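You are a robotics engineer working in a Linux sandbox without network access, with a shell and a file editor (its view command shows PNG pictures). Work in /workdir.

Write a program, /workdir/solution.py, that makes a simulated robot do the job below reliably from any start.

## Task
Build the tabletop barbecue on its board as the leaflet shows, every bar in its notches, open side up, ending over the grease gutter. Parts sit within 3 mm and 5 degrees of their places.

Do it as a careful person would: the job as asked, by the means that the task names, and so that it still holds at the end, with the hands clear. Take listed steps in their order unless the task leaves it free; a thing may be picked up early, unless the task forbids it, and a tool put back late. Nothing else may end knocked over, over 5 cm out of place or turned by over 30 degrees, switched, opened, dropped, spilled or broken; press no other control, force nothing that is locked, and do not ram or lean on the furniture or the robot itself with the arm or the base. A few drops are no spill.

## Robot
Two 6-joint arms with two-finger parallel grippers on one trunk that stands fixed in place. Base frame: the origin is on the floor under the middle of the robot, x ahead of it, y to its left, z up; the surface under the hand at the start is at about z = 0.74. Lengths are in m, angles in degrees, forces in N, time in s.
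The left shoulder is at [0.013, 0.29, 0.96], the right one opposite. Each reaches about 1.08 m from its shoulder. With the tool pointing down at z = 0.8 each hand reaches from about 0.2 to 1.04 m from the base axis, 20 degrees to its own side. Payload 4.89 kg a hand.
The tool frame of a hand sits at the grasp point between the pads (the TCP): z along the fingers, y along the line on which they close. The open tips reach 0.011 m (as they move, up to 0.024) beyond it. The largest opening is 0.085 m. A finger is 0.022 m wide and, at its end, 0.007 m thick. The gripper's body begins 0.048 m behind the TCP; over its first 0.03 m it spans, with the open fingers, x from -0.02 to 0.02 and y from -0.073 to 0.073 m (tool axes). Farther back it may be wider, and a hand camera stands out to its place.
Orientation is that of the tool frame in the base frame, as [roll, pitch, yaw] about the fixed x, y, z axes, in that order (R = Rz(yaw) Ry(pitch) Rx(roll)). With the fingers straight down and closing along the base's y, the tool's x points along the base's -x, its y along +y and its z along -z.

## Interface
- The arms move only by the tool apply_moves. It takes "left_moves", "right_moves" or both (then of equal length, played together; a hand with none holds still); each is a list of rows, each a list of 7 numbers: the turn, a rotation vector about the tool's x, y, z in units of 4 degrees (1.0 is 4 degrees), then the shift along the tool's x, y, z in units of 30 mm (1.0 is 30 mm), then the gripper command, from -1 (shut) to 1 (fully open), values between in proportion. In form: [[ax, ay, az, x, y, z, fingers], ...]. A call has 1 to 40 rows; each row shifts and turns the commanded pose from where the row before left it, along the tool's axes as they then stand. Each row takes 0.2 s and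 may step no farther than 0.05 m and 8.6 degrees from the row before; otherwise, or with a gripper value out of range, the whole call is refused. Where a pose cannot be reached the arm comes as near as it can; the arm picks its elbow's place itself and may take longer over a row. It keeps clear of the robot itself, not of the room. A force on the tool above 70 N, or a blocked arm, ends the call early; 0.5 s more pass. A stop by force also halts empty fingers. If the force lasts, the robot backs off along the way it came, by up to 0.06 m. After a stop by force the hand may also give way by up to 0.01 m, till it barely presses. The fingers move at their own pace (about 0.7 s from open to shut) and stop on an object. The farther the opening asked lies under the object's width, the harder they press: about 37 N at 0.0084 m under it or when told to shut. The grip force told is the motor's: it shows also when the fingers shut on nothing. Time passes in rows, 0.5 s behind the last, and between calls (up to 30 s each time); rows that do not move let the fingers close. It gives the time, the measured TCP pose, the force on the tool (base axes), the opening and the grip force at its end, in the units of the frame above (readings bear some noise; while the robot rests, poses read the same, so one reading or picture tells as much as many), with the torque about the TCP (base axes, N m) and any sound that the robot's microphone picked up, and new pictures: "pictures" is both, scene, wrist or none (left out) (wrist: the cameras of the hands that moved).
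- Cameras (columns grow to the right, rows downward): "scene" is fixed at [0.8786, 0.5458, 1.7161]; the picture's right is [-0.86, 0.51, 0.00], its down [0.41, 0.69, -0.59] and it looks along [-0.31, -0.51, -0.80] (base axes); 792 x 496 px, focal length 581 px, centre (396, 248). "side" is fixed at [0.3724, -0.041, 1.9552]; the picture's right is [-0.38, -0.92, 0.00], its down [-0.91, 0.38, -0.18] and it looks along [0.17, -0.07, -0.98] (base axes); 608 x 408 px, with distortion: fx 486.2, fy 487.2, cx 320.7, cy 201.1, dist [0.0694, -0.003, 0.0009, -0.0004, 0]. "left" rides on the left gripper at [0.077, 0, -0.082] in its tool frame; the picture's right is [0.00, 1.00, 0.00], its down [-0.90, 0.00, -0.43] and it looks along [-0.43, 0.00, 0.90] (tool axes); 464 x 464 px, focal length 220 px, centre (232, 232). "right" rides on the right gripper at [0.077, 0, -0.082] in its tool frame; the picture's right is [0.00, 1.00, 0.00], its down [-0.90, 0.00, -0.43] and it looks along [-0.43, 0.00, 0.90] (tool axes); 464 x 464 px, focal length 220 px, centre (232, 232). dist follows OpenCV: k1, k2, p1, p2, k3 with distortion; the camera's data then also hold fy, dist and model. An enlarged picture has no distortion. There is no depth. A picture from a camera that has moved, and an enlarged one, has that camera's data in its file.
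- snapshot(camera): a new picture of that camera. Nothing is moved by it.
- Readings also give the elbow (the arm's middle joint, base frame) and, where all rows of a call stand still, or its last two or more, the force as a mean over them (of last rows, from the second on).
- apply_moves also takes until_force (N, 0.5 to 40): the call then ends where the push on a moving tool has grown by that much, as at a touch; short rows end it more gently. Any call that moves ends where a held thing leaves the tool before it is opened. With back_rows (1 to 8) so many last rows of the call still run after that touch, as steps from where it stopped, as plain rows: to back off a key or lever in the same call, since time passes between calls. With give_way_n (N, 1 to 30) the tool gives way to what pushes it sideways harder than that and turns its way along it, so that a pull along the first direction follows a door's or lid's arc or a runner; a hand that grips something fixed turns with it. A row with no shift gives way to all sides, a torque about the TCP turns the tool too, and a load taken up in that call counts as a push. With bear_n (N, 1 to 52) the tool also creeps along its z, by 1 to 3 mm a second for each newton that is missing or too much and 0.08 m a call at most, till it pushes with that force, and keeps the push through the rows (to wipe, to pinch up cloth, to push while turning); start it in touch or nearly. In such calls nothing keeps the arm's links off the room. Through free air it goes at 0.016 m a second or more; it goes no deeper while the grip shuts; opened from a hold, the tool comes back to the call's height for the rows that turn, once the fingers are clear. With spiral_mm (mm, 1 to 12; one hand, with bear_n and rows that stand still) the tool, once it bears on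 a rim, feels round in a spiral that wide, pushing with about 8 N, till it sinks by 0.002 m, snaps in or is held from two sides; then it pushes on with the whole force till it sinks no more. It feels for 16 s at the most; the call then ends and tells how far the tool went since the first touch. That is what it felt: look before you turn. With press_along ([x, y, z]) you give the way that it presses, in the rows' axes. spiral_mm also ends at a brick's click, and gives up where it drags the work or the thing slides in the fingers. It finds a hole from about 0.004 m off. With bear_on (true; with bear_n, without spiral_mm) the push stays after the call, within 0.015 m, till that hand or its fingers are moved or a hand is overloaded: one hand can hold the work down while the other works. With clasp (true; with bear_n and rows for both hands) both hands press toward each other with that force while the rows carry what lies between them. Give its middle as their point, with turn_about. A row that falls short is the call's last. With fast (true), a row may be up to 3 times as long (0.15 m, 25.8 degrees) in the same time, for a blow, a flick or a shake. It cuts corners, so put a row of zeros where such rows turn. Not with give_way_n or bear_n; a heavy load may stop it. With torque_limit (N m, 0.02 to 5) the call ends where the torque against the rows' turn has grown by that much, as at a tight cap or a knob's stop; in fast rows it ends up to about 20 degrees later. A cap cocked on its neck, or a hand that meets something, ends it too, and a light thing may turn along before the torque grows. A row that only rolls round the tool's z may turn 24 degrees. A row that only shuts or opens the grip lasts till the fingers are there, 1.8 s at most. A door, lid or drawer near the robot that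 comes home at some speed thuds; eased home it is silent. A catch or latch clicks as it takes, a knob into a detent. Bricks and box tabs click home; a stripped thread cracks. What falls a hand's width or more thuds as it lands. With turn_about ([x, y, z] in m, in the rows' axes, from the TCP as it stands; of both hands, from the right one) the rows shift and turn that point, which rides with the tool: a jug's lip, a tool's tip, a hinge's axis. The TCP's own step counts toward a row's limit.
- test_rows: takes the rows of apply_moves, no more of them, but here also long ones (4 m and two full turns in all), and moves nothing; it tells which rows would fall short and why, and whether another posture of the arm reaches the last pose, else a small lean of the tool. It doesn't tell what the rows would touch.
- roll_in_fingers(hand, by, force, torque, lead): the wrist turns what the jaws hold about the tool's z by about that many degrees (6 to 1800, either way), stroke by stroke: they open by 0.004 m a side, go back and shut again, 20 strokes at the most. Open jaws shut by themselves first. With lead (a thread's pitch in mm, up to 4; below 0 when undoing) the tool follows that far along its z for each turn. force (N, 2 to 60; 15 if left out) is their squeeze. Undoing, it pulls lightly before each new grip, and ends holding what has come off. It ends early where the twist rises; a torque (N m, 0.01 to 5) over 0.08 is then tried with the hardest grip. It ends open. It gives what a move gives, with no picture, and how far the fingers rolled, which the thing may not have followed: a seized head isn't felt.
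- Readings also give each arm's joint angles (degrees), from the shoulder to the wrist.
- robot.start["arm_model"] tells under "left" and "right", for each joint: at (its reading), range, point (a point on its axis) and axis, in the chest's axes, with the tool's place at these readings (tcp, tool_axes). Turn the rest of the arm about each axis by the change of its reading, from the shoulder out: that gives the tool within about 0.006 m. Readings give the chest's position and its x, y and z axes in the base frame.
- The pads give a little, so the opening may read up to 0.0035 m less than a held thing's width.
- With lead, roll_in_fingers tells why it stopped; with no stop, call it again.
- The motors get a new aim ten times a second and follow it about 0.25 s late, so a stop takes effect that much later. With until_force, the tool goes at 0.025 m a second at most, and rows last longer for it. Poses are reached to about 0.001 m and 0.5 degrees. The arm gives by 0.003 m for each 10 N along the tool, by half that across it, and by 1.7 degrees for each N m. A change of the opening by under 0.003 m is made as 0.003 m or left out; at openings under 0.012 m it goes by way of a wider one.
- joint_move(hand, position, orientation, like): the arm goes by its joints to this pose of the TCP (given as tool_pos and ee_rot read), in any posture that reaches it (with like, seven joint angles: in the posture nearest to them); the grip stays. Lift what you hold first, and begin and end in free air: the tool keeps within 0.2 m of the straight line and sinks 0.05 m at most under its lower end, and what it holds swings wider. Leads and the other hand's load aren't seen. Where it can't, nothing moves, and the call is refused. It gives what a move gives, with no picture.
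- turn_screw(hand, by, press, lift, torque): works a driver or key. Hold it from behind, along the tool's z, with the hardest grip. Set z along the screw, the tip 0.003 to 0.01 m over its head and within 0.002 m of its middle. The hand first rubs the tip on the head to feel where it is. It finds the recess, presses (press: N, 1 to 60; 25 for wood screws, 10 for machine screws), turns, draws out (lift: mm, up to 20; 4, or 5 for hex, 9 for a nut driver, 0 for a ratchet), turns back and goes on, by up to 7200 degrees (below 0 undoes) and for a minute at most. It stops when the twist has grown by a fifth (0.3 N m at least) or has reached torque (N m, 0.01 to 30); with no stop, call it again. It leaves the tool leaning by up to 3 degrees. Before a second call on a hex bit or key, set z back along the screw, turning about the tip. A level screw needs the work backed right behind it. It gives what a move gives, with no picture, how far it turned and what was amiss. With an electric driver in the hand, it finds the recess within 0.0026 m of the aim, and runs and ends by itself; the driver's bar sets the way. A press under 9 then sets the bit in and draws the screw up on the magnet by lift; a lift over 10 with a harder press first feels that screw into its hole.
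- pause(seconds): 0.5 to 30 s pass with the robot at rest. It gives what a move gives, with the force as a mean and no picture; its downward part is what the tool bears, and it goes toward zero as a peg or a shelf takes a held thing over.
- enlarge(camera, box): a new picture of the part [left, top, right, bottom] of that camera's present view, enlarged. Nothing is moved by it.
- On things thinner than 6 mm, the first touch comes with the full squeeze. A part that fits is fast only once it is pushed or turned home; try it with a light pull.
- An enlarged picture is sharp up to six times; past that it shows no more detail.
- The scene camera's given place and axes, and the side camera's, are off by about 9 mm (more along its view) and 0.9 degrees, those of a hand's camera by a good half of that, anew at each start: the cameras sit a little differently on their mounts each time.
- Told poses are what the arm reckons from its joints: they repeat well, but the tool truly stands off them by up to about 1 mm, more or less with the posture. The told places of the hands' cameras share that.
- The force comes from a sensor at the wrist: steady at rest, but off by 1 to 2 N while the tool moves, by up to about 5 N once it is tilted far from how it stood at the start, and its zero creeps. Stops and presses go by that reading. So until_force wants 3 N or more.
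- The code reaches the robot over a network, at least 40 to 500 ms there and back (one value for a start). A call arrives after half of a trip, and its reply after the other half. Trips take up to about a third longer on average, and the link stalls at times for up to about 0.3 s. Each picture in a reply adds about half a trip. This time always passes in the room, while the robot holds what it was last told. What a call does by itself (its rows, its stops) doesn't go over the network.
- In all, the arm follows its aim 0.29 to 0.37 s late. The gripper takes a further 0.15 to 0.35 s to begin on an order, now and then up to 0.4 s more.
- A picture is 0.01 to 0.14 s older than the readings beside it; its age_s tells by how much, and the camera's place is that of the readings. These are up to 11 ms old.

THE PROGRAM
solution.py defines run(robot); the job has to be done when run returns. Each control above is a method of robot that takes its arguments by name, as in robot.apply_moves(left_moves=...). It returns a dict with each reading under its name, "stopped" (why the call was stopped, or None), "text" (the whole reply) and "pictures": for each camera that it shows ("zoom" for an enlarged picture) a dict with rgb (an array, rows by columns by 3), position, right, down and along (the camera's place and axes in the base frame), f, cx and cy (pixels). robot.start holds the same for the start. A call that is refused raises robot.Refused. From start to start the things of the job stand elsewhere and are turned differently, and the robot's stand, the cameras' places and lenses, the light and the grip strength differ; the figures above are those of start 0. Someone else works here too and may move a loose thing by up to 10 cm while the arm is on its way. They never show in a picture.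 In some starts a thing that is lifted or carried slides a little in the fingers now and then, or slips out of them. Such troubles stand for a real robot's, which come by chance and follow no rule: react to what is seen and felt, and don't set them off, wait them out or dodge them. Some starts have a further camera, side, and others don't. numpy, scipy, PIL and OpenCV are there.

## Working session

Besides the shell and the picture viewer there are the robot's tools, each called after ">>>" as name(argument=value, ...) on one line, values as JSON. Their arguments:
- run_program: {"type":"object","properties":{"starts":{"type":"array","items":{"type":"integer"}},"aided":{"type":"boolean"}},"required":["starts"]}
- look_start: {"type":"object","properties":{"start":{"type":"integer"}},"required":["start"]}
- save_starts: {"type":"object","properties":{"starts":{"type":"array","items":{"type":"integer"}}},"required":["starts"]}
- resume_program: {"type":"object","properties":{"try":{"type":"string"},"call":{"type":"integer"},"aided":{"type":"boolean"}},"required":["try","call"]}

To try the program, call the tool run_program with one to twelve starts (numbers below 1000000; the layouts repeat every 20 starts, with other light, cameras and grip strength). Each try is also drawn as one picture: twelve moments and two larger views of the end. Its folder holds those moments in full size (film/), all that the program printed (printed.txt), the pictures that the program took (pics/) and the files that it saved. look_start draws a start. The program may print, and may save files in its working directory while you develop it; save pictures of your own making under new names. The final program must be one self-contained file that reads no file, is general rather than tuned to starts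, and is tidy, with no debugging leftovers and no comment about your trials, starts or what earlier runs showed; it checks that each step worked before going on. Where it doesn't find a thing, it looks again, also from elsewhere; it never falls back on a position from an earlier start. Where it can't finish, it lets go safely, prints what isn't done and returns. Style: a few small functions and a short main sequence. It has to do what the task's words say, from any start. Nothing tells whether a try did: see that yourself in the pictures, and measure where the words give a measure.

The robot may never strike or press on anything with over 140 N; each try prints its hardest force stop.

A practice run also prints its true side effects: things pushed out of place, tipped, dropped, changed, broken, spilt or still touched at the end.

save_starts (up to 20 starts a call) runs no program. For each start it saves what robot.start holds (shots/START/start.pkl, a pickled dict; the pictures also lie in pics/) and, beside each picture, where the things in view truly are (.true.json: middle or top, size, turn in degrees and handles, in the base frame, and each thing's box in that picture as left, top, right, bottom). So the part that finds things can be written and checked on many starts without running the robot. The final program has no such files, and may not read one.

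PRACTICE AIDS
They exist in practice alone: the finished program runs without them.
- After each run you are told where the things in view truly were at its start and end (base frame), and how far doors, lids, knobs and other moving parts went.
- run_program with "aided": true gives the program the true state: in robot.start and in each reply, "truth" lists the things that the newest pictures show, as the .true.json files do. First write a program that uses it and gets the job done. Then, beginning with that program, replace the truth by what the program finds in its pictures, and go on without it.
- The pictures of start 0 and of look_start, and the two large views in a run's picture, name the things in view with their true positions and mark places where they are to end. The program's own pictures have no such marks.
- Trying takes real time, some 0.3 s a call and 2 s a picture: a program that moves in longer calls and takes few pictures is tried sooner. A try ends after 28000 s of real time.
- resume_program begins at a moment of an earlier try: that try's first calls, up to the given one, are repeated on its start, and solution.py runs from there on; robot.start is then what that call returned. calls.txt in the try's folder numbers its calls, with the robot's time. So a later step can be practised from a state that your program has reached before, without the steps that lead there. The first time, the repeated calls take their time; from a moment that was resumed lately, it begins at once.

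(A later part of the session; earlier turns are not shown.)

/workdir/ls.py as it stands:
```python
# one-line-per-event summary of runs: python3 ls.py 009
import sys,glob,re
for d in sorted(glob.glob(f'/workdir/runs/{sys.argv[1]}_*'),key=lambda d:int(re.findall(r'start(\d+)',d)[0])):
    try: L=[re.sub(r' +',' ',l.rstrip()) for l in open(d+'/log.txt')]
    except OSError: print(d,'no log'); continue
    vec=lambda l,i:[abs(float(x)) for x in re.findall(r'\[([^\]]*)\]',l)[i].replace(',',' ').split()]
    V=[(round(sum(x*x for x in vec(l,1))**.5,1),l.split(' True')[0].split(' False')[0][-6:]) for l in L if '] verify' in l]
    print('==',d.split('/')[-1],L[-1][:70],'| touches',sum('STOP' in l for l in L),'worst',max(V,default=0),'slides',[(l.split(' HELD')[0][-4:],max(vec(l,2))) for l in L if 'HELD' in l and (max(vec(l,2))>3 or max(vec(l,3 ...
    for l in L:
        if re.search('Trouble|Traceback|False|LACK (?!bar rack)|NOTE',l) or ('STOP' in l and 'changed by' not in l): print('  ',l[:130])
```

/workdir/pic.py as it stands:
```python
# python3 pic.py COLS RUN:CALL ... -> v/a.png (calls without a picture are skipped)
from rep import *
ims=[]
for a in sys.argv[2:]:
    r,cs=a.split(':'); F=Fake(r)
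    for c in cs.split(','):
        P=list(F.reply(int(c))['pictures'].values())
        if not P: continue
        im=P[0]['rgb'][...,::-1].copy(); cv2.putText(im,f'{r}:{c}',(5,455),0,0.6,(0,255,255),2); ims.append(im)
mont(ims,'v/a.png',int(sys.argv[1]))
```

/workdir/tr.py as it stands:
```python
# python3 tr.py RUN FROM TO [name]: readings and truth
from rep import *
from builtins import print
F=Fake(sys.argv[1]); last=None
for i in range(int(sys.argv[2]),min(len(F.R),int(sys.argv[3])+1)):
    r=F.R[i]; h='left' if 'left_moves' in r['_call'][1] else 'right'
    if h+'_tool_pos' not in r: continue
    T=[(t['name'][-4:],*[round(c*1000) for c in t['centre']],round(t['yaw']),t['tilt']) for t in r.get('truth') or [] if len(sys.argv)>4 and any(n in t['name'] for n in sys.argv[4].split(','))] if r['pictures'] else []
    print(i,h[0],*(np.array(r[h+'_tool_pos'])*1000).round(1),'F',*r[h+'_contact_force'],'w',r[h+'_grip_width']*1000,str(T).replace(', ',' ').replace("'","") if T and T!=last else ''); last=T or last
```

>>> run_program(starts=[0,1,4,6,7,8,9,10], aided=true)

```text
start 0: the program ran to its end; ended at 783 s after 223 calls; force stops 0; side effects: none; picture: runs/014_start0/film.png
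truly, at the start (base frame, m): grill board middle [0.499, -0.048, 0.752], turned -82.0 degrees; grill leg middle [0.748, 0.29, 0.781], turned -73.0 degrees; grill leg middle [0.762, 0.244, 0.781], turned -73.0 degrees; grill leg middle [0.776, 0.198, 0.781], turned -73.0 degrees; grill leg middle [0.79, 0.152, 0.781], turned -73.0 degrees; black firebox middle [0.529, 0.32, 0.769], turned -70.0 degrees; coal grate middle [0.761, -0.03, 0.759], turned -95.0 degrees; notched rail middle [0.621, -0.547, 0.769], turned -25.0 degrees; notched rail middle [0.602, -0.587, 0.769], turned -25.0 degrees; grill bar middle [0.625, -0.271, 0.76], turned -92.0 degrees; grill bar middle [0.624, -0.307, 0.76], turned -92.0 degrees; grill bar middle [0.623, -0.343, 0.76], turned -92.0 degrees; grill bar middle [0.622, -0.379, 0.76], turned -92.0 degrees; grill bar middle [0.621, -0.415, 0.76], turned -92.0 degrees; grill bar middle [0.62, -0.451, 0.76], turned -92.0 degrees; copper grease gutter middle [0.827, -0.418, 0.75], turned 126.0 degrees
truly, at the end (base frame, m): grill board middle [0.499, -0.048, 0.752], turned -82.0 degrees; grill leg middle [0.422, 0.068, 0.785], turned -82.0 degrees; grill leg middle [0.54, 0.085, 0.785], turned -82.0 degrees; grill leg middle [0.457, -0.181, 0.785], turned -112.0 degrees; grill leg middle [0.575, -0.165, 0.785], turned -111.0 degrees; black firebox middle [0.484, -0.051, 0.835], turned -82.0 degrees; coal grate middle [0.499, -0.048, 0.829], turned -82.0 degrees; notched rail middle [0.621, -0.547, 0.769], turned -25.0 degrees; notched rail middle [0.602, -0.587, 0.769], turned -25.0 degrees; grill bar middle [0.624, -0.275, 0.762], turned -92.0 degrees; grill bar middle [0.624, -0.308, 0.76], turned -91.0 degrees; grill bar middle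 [0.623, -0.344, 0.76], turned -92.0 degrees; grill bar middle [0.622, -0.38, 0.76], turned -91.0 degrees; grill bar middle [0.621, -0.416, 0.76], turned -92.0 degrees; grill bar middle [0.62, -0.452, 0.76], turned -92.0 degrees; copper grease gutter middle [0.585, -0.235, 0.752], turned 177.0 degrees
[223] CRASH <run_path>._Quit 224 cpu 146

start 1: the program ran to its end; ended at 868 s after 242 calls; force stops 0; side effects: none; picture: runs/014_start1/film.png
truly, at the start (base frame, m): grill board middle [0.521, 0.014, 0.752], turned -92.0 degrees; grill leg middle [0.875, 0.383, 0.781], turned -119.0 degrees; grill leg middle [0.852, 0.341, 0.781], turned -119.0 degrees; grill leg middle [0.828, 0.299, 0.781], turned -119.0 degrees; grill leg middle [0.805, 0.257, 0.781], turned -119.0 degrees; black firebox middle [0.464, 0.331, 0.769], turned -168.0 degrees; coal grate middle [0.743, 0.093, 0.759], turned -94.0 degrees; notched rail middle [0.601, -0.464, 0.769], turned 7.0 degrees; notched rail middle [0.607, -0.507, 0.769], turned 7.0 degrees; grill bar middle [0.725, -0.208, 0.759], turned -89.0 degrees; grill bar middle [0.645, -0.246, 0.76], turned -90.0 degrees; grill bar middle [0.491, -0.281, 0.748], turned 18.0 degrees; grill bar middle [0.645, -0.318, 0.76], turned -90.0 degrees; grill bar middle [0.619, -0.594, 0.748], turned -104.0 degrees; grill bar middle [0.645, -0.39, 0.76], turned -90.0 degrees; copper grease gutter middle [0.814, -0.397, 0.75], turned 100.0 degrees
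truly, at the end (base frame, m): grill board middle [0.521, 0.014, 0.752], turned -92.0 degrees; grill leg middle [0.465, 0.142, 0.785], turned -152.0 degrees; grill leg middle [0.585, 0.138, 0.785], turned -122.0 degrees; grill leg middle [0.456, -0.11, 0.785], turned -152.0 degrees; grill leg middle [0.576, -0.113, 0.785], turned -153.0 degrees; black firebox middle [0.536, 0.013, 0.835], turned 88.0 degrees; coal grate middle [0.521, 0.014, 0.829], turned -92.0 degrees; notched rail middle [0.601, -0.464, 0.769], turned 7.0 degrees; notched rail middle [0.607, -0.507, 0.769], turned 7.0 degrees; grill bar middle [0.726, -0.211, 0.761], turned 80.0 degrees; grill bar middle [0.645, -0.246, 0.76], turned -90.0 degrees; grill bar middle [0.491, -0.281, 0.748], turned 18.0 degrees; grill bar middle [0.645, -0.319, 0.76], turned -90.0 degrees; grill bar middle [0.619, -0.594, 0.748], turned -104.0 degrees; grill bar middle [0.645, -0.39, 0.76], turned -90.0 degrees; copper grease gutter middle [0.484, -0.149, 0.752], turned -3.0 degrees
[242] CRASH <run_path>._Quit 243 cpu 175

start 4: the program ran to its end; ended at 797 s after 220 calls; force stops 0; side effects: none; picture: runs/014_start4/film.png
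truly, at the start (base frame, m): grill board middle [0.499, 0.01, 0.752], turned 175.0 degrees; grill leg middle [0.798, 0.359, 0.781], turned -95.0 degrees; grill leg middle [0.793, 0.311, 0.781], turned -95.0 degrees; grill leg middle [0.789, 0.263, 0.781], turned -95.0 degrees; grill leg middle [0.784, 0.215, 0.781], turned -95.0 degrees; black firebox middle [0.554, 0.281, 0.769], turned -170.0 degrees; coal grate middle [0.76, 0.008, 0.759], turned -88.0 degrees; notched rail middle [0.575, -0.518, 0.769], turned 31.0 degrees; notched rail middle [0.597, -0.556, 0.769], turned 31.0 degrees; grill bar middle [0.649, -0.195, 0.76], turned -92.0 degrees; grill bar middle [0.648, -0.231, 0.76], turned -92.0 degrees; grill bar middle [0.5, -0.238, 0.748], turned -165.0 degrees; grill bar middle [0.645, -0.303, 0.76], turned -92.0 degrees; grill bar middle [0.644, -0.339, 0.76], turned -92.0 degrees; grill bar middle [0.642, -0.375, 0.76], turned -92.0 degrees; copper grease gutter middle [0.817, -0.301, 0.75], turned -84.0 degrees
truly, at the end (base frame, m): grill board middle [0.499, 0.01, 0.752], turned 175.0 degrees; grill leg middle [0.379, 0.081, 0.785], turned -119.0 degrees; grill leg middle [0.619, -0.062, 0.785], turned -161.0 degrees; grill leg middle [0.368, -0.038, 0.785], turned 179.0 degrees; grill leg middle [0.631, 0.057, 0.785], turned -95.0 degrees; black firebox middle [0.5, 0.025, 0.835], turned 174.0 degrees; coal grate middle [0.707, -0.011, 0.804], turned -92.0 degrees; notched rail middle [0.575, -0.518, 0.769], turned 31.0 degrees; notched rail middle [0.597, -0.556, 0.769], turned 31.0 degrees; grill bar middle [0.649, -0.195, 0.76], turned -92.0 degrees; grill bar middle [0.648, -0.231, 0.76], turned -92.0 degrees; grill bar middle [0.5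, -0.238, 0.748], turned -165.0 degrees; grill bar middle [0.645, -0.303, 0.76], turned -92.0 degrees; grill bar middle [0.644, -0.339, 0.76], turned -92.0 degrees; grill bar middle [0.642, -0.375, 0.76], turned -92.0 degrees; copper grease gutter middle [0.817, -0.301, 0.75], turned -84.0 degrees
[220] CRASH <run_path>._Quit 221 cpu 195

start 6: the program ran to its end; ended at 1368 s after 421 calls; force stops 0; side effects: none; picture: runs/014_start6/film.png
truly, at the start (base frame, m): grill board middle [0.573, 0.139, 0.752], turned -93.0 degrees; grill leg middle [0.861, 0.49, 0.781], turned -68.0 degrees; grill leg middle [0.879, 0.445, 0.781], turned -68.0 degrees; grill leg middle [0.897, 0.4, 0.781], turned -68.0 degrees; grill leg middle [0.915, 0.356, 0.781], turned -68.0 degrees; black firebox middle [0.627, 0.484, 0.769], turned -8.0 degrees; coal grate middle [0.787, 0.116, 0.759], turned -92.0 degrees; notched rail middle [0.562, -0.376, 0.769], turned -13.0 degrees; notched rail middle [0.552, -0.419, 0.769], turned -13.0 degrees; grill bar middle [0.667, -0.116, 0.76], turned -55.0 degrees; grill bar middle [0.688, -0.145, 0.76], turned -55.0 degrees; grill bar middle [0.709, -0.175, 0.76], turned -55.0 degrees; grill bar middle [0.73, -0.204, 0.76], turned -55.0 degrees; grill bar middle [0.751, -0.234, 0.76], turned -55.0 degrees; grill bar middle [0.771, -0.263, 0.76], turned -55.0 degrees; copper grease gutter middle [0.947, -0.258, 0.75], turned 107.0 degrees
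truly, at the end (base frame, m): grill board middle [0.573, 0.139, 0.752], turned -93.0 degrees; grill leg middle [0.64, 0.261, 0.785], turned -92.0 degrees; grill leg middle [0.506, 0.016, 0.785], turned -93.0 degrees; grill leg middle [0.626, 0.01, 0.785], turned -153.0 degrees; grill leg middle [0.519, 0.267, 0.785], turned 14.0 degrees; black firebox middle [0.558, 0.139, 0.835], turned -93.0 degrees; coal grate middle [0.574, 0.138, 0.829], turned -93.0 degrees; notched rail middle [0.522, 0.141, 0.857], turned 87.0 degrees; notched rail middle [0.626, 0.136, 0.861], turned 87.0 degrees; grill bar middle [0.562, 0.085, 0.877], turned -93.0 degrees; grill bar middle [0.571, 0.229, 0.877], turned -93.0 degrees; grill bar middle [0.568, 0.193, 0.877], turned -93.0 degrees; grill bar middle [0.566, 0.157, 0.877], turned -93.0 degrees; grill bar middle [0.561, 0.049, 0.877], turned -93.0 degrees; grill bar middle [0.564, 0.12, 0.877], turned -93.0 degrees; copper grease gutter middle [0.478, 0.142, 0.842], turned 87.0 degrees
[421] The barbecue is built. 422 cpu 229

start 7: the program ran to its end; ended at 668 s after 179 calls; force stops 0; side effects: none; picture: runs/014_start7/film.png
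truly, at the start (base frame, m): grill board middle [0.538, 0.086, 0.752], turned -12.0 degrees; grill leg middle [0.763, 0.432, 0.781], turned -87.0 degrees; grill leg middle [0.766, 0.384, 0.781], turned -87.0 degrees; grill leg middle [0.768, 0.337, 0.781], turned -87.0 degrees; grill leg middle [0.771, 0.289, 0.781], turned -87.0 degrees; black firebox middle [0.557, 0.425, 0.769], turned -169.0 degrees; coal grate middle [0.814, 0.058, 0.759], turned -92.0 degrees; notched rail middle [0.658, -0.427, 0.769], turned 12.0 degrees; notched rail middle [0.667, -0.47, 0.769], turned 12.0 degrees; grill bar middle [0.719, -0.165, 0.76], turned -85.0 degrees; grill bar middle [0.736, -0.104, 0.748], turned 93.0 degrees; grill bar middle [0.725, -0.237, 0.76], turned -85.0 degrees; grill bar middle [0.729, -0.273, 0.76], turned -85.0 degrees; grill bar middle [0.732, -0.308, 0.76], turned -85.0 degrees; grill bar middle [0.556, -0.248, 0.748], turned -9.0 degrees; copper grease gutter middle [0.896, -0.319, 0.75], turned -98.0 degrees
truly, at the end (base frame, m): grill board middle [0.538, 0.086, 0.752], turned -12.0 degrees; grill leg middle [0.52, 0.301, 0.748], turned 119.0 degrees; grill leg middle [0.428, 0.171, 0.785], turned -133.0 degrees; grill leg middle [0.648, 0.0, 0.785], turned -132.0 degrees; grill leg middle [0.674, 0.117, 0.785], turned -73.0 degrees; black firebox middle [0.557, 0.425, 0.769], turned -169.0 degrees; coal grate middle [0.814, 0.058, 0.759], turned -92.0 degrees; notched rail middle [0.658, -0.427, 0.769], turned 12.0 degrees; notched rail middle [0.667, -0.47, 0.769], turned 12.0 degrees; grill bar middle [0.719, -0.165, 0.76], turned -85.0 degrees; grill bar middle [0.736, -0.104, 0.748], turned 93.0 degrees; grill bar middle [0.725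, -0.237, 0.76], turned -85.0 degrees; grill bar middle [0.729, -0.273, 0.76], turned -85.0 degrees; grill bar middle [0.732, -0.308, 0.76], turned -85.0 degrees; grill bar middle [0.556, -0.248, 0.748], turned -9.0 degrees; copper grease gutter middle [0.896, -0.319, 0.75], turned -98.0 degrees
[179] CRASH <run_path>._Quit 180 cpu 257

start 8: the program ran to its end; ended at 1041 s after 327 calls; force stops 0; side effects: none; picture: runs/014_start8/film.png
truly, at the start (base frame, m): grill board middle [0.449, 0.054, 0.752], turned 5.0 degrees; grill leg middle [0.794, 0.431, 0.781], turned -81.0 degrees; grill leg middle [0.801, 0.384, 0.781], turned -81.0 degrees; grill leg middle [0.809, 0.336, 0.781], turned -81.0 degrees; grill leg middle [0.816, 0.289, 0.781], turned -81.0 degrees; black firebox middle [0.572, 0.376, 0.769], turned 143.0 degrees; coal grate middle [0.727, 0.008, 0.759], turned -94.0 degrees; notched rail middle [0.609, -0.435, 0.769], turned 13.0 degrees; notched rail middle [0.62, -0.478, 0.769], turned 13.0 degrees; grill bar middle [0.631, -0.15, 0.76], turned -94.0 degrees; grill bar middle [0.629, -0.186, 0.76], turned -94.0 degrees; grill bar middle [0.579, -0.578, 0.748], turned 75.0 degrees; grill bar middle [0.625, -0.258, 0.76], turned -94.0 degrees; grill bar middle [0.623, -0.294, 0.76], turned -94.0 degrees; grill bar middle [0.62, -0.329, 0.76], turned -94.0 degrees; copper grease gutter middle [0.893, -0.355, 0.75], turned -106.0 degrees
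truly, at the end (base frame, m): grill board middle [0.449, 0.054, 0.752], turned 5.0 degrees; grill leg middle [0.57, 0.124, 0.785], turned -116.0 degrees; grill leg middle [0.58, 0.004, 0.785], turned -146.0 degrees; grill leg middle [0.319, 0.104, 0.785], turned -146.0 degrees; grill leg middle [0.329, -0.016, 0.785], turned -114.0 degrees; black firebox middle [0.448, 0.069, 0.835], turned -175.0 degrees; coal grate middle [0.45, 0.054, 0.829], turned -175.0 degrees; notched rail middle [0.446, 0.106, 0.857], turned 5.0 degrees; notched rail middle [0.455, 0.002, 0.861], turned 5.0 degrees; grill bar middle [0.539, 0.069, 0.877], turned 5.0 degrees; grill bar middle [0.504, 0.066, 0.877], turned 5.0 degrees; grill bar middle [0.36, 0.054, 0.877], turned -175.0 degrees; grill bar middle [0.467, 0.063, 0.877], turned 5.0 degrees; grill bar middle [0.432, 0.059, 0.877], turned 5.0 degrees; grill bar middle [0.396, 0.056, 0.877], turned 5.0 degrees; copper grease gutter middle [0.441, 0.15, 0.842], turned -175.0 degrees
[327] The barbecue is built. 328 cpu 132

start 9: the program ran to its end; ended at 803 s after 218 calls; force stops 0; side effects: none; picture: runs/014_start9/film.png
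truly, at the start (base frame, m): grill board middle [0.499, 0.05, 0.752], turned -102.0 degrees; grill leg middle [0.693, 0.512, 0.781], turned -86.0 degrees; grill leg middle [0.696, 0.464, 0.781], turned -86.0 degrees; grill leg middle [0.699, 0.416, 0.781], turned -86.0 degrees; grill leg middle [0.702, 0.368, 0.781], turned -86.0 degrees; black firebox middle [0.53, 0.418, 0.769], turned -87.0 degrees; coal grate middle [0.749, 0.073, 0.759], turned -84.0 degrees; notched rail middle [0.63, -0.413, 0.769], turned 0.0 degrees; notched rail middle [0.63, -0.457, 0.769], turned 0.0 degrees; grill bar middle [0.631, -0.17, 0.76], turned -93.0 degrees; grill bar middle [0.629, -0.206, 0.76], turned -93.0 degrees; grill bar middle [0.502, -0.291, 0.748], turned 178.0 degrees; grill bar middle [0.625, -0.278, 0.76], turned -93.0 degrees; grill bar middle [0.623, -0.314, 0.76], turned -93.0 degrees; grill bar middle [0.609, -0.524, 0.748], turned -77.0 degrees; copper grease gutter middle [0.85, -0.298, 0.75], turned -126.0 degrees
truly, at the end (base frame, m): grill board middle [0.499, 0.05, 0.752], turned -102.0 degrees; grill leg middle [0.467, 0.186, 0.785], turned -129.0 degrees; grill leg middle [0.413, -0.06, 0.785], turned -163.0 degrees; grill leg middle [0.53, -0.086, 0.785], turned -102.0 degrees; black firebox middle [0.483, 0.053, 0.835], turned -102.0 degrees; coal grate middle [0.637, 0.087, 0.813], turned -102.0 degrees; notched rail middle [0.63, -0.413, 0.769], turned 0.0 degrees; notched rail middle [0.63, -0.457, 0.769], turned 0.0 degrees; grill bar middle [0.631, -0.17, 0.76], turned -93.0 degrees; grill bar middle [0.629, -0.206, 0.76], turned -93.0 degrees; grill bar middle [0.502, -0.291, 0.748], turned 178.0 degrees; grill bar middle [0.625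, -0.278, 0.76], turned -93.0 degrees; grill bar middle [0.623, -0.314, 0.76], turned -93.0 degrees; grill bar middle [0.609, -0.524, 0.748], turned -77.0 degrees; copper grease gutter middle [0.85, -0.298, 0.75], turned -126.0 degrees; bar holder middle [0.626, -0.26, 0.748], turned -93.0 degrees
[218] CRASH <run_path>._Quit 219 cpu 213

start 10: the program ran to its end; ended at 1106 s after 262 calls; force stops 0; side effects: none; picture: runs/014_start10/film.png
truly, at the start (base frame, m): grill board middle [0.561, 0.114, 0.752], turned -115.0 degrees; grill leg middle [0.954, 0.445, 0.781], turned -104.0 degrees; grill leg middle [0.942, 0.399, 0.781], turned -104.0 degrees; grill leg middle [0.93, 0.352, 0.781], turned -104.0 degrees; grill leg middle [0.919, 0.306, 0.781], turned -104.0 degrees; black firebox middle [0.701, 0.535, 0.769], turned -70.0 degrees; coal grate middle [0.836, 0.144, 0.759], turned -92.0 degrees; notched rail middle [0.766, -0.425, 0.769], turned 3.0 degrees; notched rail middle [0.768, -0.469, 0.769], turned 3.0 degrees; grill bar middle [0.77, -0.113, 0.76], turned -95.0 degrees; grill bar middle [0.767, -0.149, 0.76], turned -95.0 degrees; grill bar middle [0.764, -0.185, 0.76], turned -95.0 degrees; grill bar middle [0.761, -0.221, 0.76], turned -95.0 degrees; grill bar middle [0.758, -0.257, 0.76], turned -95.0 degrees; grill bar middle [0.604, -0.233, 0.748], turned 174.0 degrees; copper grease gutter middle [0.9, -0.274, 0.75], turned 95.0 degrees
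truly, at the end (base frame, m): grill board middle [0.561, 0.114, 0.752], turned -115.0 degrees; grill leg middle [1.104, 0.418, 0.748], turned 152.0 degrees; grill leg middle [0.453, 0.025, 0.785], turned 131.0 degrees; grill leg middle [0.562, -0.025, 0.785], turned -150.0 degrees; grill leg middle [0.668, 0.203, 0.785], turned -29.0 degrees; black firebox middle [0.701, 0.535, 0.769], turned -70.0 degrees; coal grate middle [0.818, 0.096, 0.759], turned -92.0 degrees; notched rail middle [0.766, -0.425, 0.769], turned 3.0 degrees; notched rail middle [0.768, -0.469, 0.769], turned 3.0 degrees; grill bar middle [0.77, -0.113, 0.76], turned -95.0 degrees; grill bar middle [0.767, -0.149, 0.76], turned -95.0 degrees; grill bar middle [0.764, -0.185, 0.76], turned -95.0 degrees; grill bar middle [0.761, -0.221, 0.76], turned -95.0 degrees; grill bar middle [0.758, -0.257, 0.76], turned -95.0 degrees; grill bar middle [0.604, -0.233, 0.748], turned 174.0 degrees; copper grease gutter middle [0.9, -0.274, 0.75], turned 95.0 degrees
[262] CRASH <run_path>._Quit 263 cpu 372
```

```bash
cd /workdir; python3 ls.py 014 | grep -v "dropped on purpose\|Traceback" | cut -c1-110 | awk '{k=$0; sub(/^ *\[[0-9]+\]/,"",k); if(/^==/){delete s}; if(s[k]++<2) print}'
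```

```text
== 014_start0 [223] CRASH <run_path>._Quit | touches 6 worst (0.9, 'irebox') slides []
   [144] NOTE DROP grease gutter [ 0.528 -0.171 0.915]
   [153] NOTE plan grease gutter None
   [172] NOTE plan grease gutter [('right', 1.3, 20), ('left', 0.8, 3)]
   [176] Trouble: the fingers did not close on the grease gutter
   [187] NOTE plan grease gutter [('right', 3.3, 20), ('left', 0.0, 3)]
   [191] Trouble: the fingers did not close on the grease gutter
== 014_start1 [242] CRASH <run_path>._Quit | touches 3 worst (1.5, 'irebox') slides []
   [121] NOTE DROP coal grate [0.742 0.093 0.804]
   [156] NOTE DROP grease gutter [ 0.709 -0.174 0.914]
   [165] NOTE plan grease gutter [('right', 1.3, 20), ('left', 0.8, 3)]
   [176] Trouble: the fingers did not close on the grease gutter
   [186] fit grease gutter False [0.02, 0.01] [ 0. -0. 0.] [-0. -0. -0.]
   [186] Trouble: the grease gutter is not where it was
   [193] NOTE plan grease gutter None
   [212] NOTE plan grease gutter None
   [212] Trouble: no grease gutter is to be had
   [236] Trouble: no grease gutter is to be had
== 014_start4 [220] CRASH <run_path>._Quit | touches 0 worst (1.6, 'fy leg') slides []
   [49] NOTE DROP leg [0.734 0.158 0.89 ]
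   [91] NOTE plan leg [('left', 3.0, 16)]
   [140] NOTE DROP coal grate [0.659 0.009 0.944]
   [149] LACK coal grate 1
   [166] LACK coal grate 1
   [166] Trouble: no coal grate is to be had
   [184] Trouble: no coal grate is to be had
== 014_start6 [421] The barbecue is built. | touches 2 worst (1.9, 'gutter') slides []
   [33] NOTE DROP leg [0.746 0.154 0.869]
   [91] NOTE plan leg [('left', 3.0, 16)]
   [94] fit leg False [0.18, 0.19] [0. 0. 0.] [-0. 0. 0.]
   [94] Trouble: the leg is not where it was
   [101] NOTE plan leg [('left', 3.0, 16)]
   [109] NOTE DROP leg [0.739 0.162 0.892]
   [201] NOTE DROP notched rail [ 0.562 -0.375 0.813]
   [252] NOTE DROP grill bar [0.613 0.075 0.947]
   [318] NOTE DROP grill bar [ 0.751 -0.233 0.876]
   [346] NOTE plan grill bar [('right', 2.3, 16), ('left', 0.0, 20)]
   [357] NOTE DROP grill bar [ 0.586 -0.07 0.947]
   [366] NOTE plan grill bar [('right', 1.3, 20), ('left', 1.3, 21)]
   [387] fit firebox False [0.48, 0.45] [0. 0. 0.] [0. 0. 0.]
== 014_start7 [179] CRASH <run_path>._Quit | touches 1 worst (0.7, 'fy leg') slides []
   [81] NOTE DROP leg [0.605 0.268 0.871]
   [90] LACK leg 1
   [107] NOTE plan leg None
   [107] Trouble: no leg is to be had
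   [113] LACK leg 1
   [131] NOTE plan leg None
   [131] Trouble: no leg is to be had
   [155] NOTE plan leg [('right', 0.7, 16), ('left', 0.0, 16)]
   [160] Trouble: the fingers did not close on the leg
   [169] NOTE plan leg [('right', 3.0, 16)]
   [172] fit leg False [0.13, 0.05] [ 0. -0. 0.] [-0. 0. 0.]
   [172] Trouble: the leg is not where it was
== 014_start8 [327] The barbecue is built. | touches 4 worst (1.5, 'll bar') slides [('ebox', 0.3)]
   [162] NOTE DROP notched rail [ 0.61 -0.435 0.889]
   [276] NOTE DROP grill bar [ 0.602 -0.3 0.947]
== 014_start9 [218] CRASH <run_path>._Quit | touches 0 worst (1.0, 'fy leg') slides []
   [80] NOTE DROP leg [0.693 0.511 0.869]
   [89] NOTE plan leg [('left', 3.0, 16)]
   [138] NOTE DROP coal grate [0.606 0.06 0.922]
   [147] LACK coal grate 1
   [164] LACK coal grate 1
   [164] Trouble: no coal grate is to be had
   [182] Trouble: no coal grate is to be had
== 014_start10 [262] CRASH <run_path>._Quit | touches 1 worst (2.0, 'fy leg') slides []
   [32] NOTE DROP leg [0.918 0.306 0.87 ]
   [41] LACK leg 1
   [64] NOTE DROP leg [0.942 0.396 0.825]
   [73] fit leg holder False [0.07, 0.1, 0.12] [ 0. -0. 0.] [ 0. 0. -0.]
   [73] fit leg False [0.02, 0.0, 0.11] [0. 0. 0.] [ 0. 0. -0.]
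   [73] NOTE plan leg None
   [73] NOTE plan leg [('left', 3.0, 16)]
   [79] STOP stopped in row 6 (left hand): the held thing left the tool; the comman [[1.4, -0.1, 0.3]]
   [79] Trouble: the leg slipped out of the fingers
   [88] NOTE plan leg None
   [88] NOTE plan leg [('left', 3.0, 16)]
   [159] fit coal grate False [0.49, 0.25, 0.23, 0.31] [0. 0. 0.] [ 0. 0. -0.]
   [159] Trouble: no leg is to be had
   [183] Trouble: no leg is to be had
```

```bash
cd /workdir && python3 pic.py 3 014_start0:153,175 014_start1:165,175 014_start4:147 014_start9:145 014_start7:88,159 014_start10:73 && python3 tr.py 014_start1 165 179 gutter | cut -c1-130; python3 tr.py 014_start0 174 177 gutter | cut -c1-130
```

```text
165 r 721.7 -188.9 979.7 F -0.9 -0.2 0.2 w 85.1 [(tter 718 -139 752 -171 90)]
166 r 721.8 -188.9 979.7 F -1.2 0.0 -0.2 w 27.5 
167 r 718.7 -209.8 864.7 F -0.5 -0.3 0.5 w 27.5 
168 r 678.3 -143.7 809.5 F -0.7 -0.4 0.4 w 27.5 
169 r 679.6 -144.6 764.7 F -1.3 0.0 0.3 w 27.5 
170 r 679.6 -144.6 764.8 F -1.4 -0.5 0.5 w 19.8 
171 r 680.0 -145.1 809.7 F -0.7 0.0 -1.2 w 19.8 
172 r 546.8 0.4 1080.8 F -2.3 -0.2 -1.1 w 19.8 
173 l 420.6 579.6 1039.5 F 0.3 0.0 0.5 w 14.1 
174 l 508.2 152.2 1082.1 F 0.0 -0.1 -1.8 w 14.1 [(tter 516 9 1056 0 129)]
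175 l 476.0 63.1 1078.0 F -0.4 0.3 -2.2 w 14.1 
176 l 486.3 40.3 1056.3 F -0.6 -0.6 -3.0 w 14.1 
177 l 471.8 71.6 1085.6 F -0.7 0.2 -2.5 w 14.1 
178 l 420.7 580.7 1040.7 F 0.4 -0.2 0.6 w 14.1 
179 r 511.2 -172.6 1080.7 F -1.8 0.5 -1.5 w 19.8 
174 r 650.5 -308.7 865.2 F 0.3 0.5 0.4 w 27.3 [(tter 585 -235 752 177 90)]
175 r 624.4 -237.2 810.0 F -0.2 0.3 0.0 w 27.3 
176 r 624.4 -237.0 784.6 F 0.5 -0.1 -0.2 w 27.3 
177 r 624.0 -237.7 829.7 F 0.1 0.4 -0.2 w 27.3 
```

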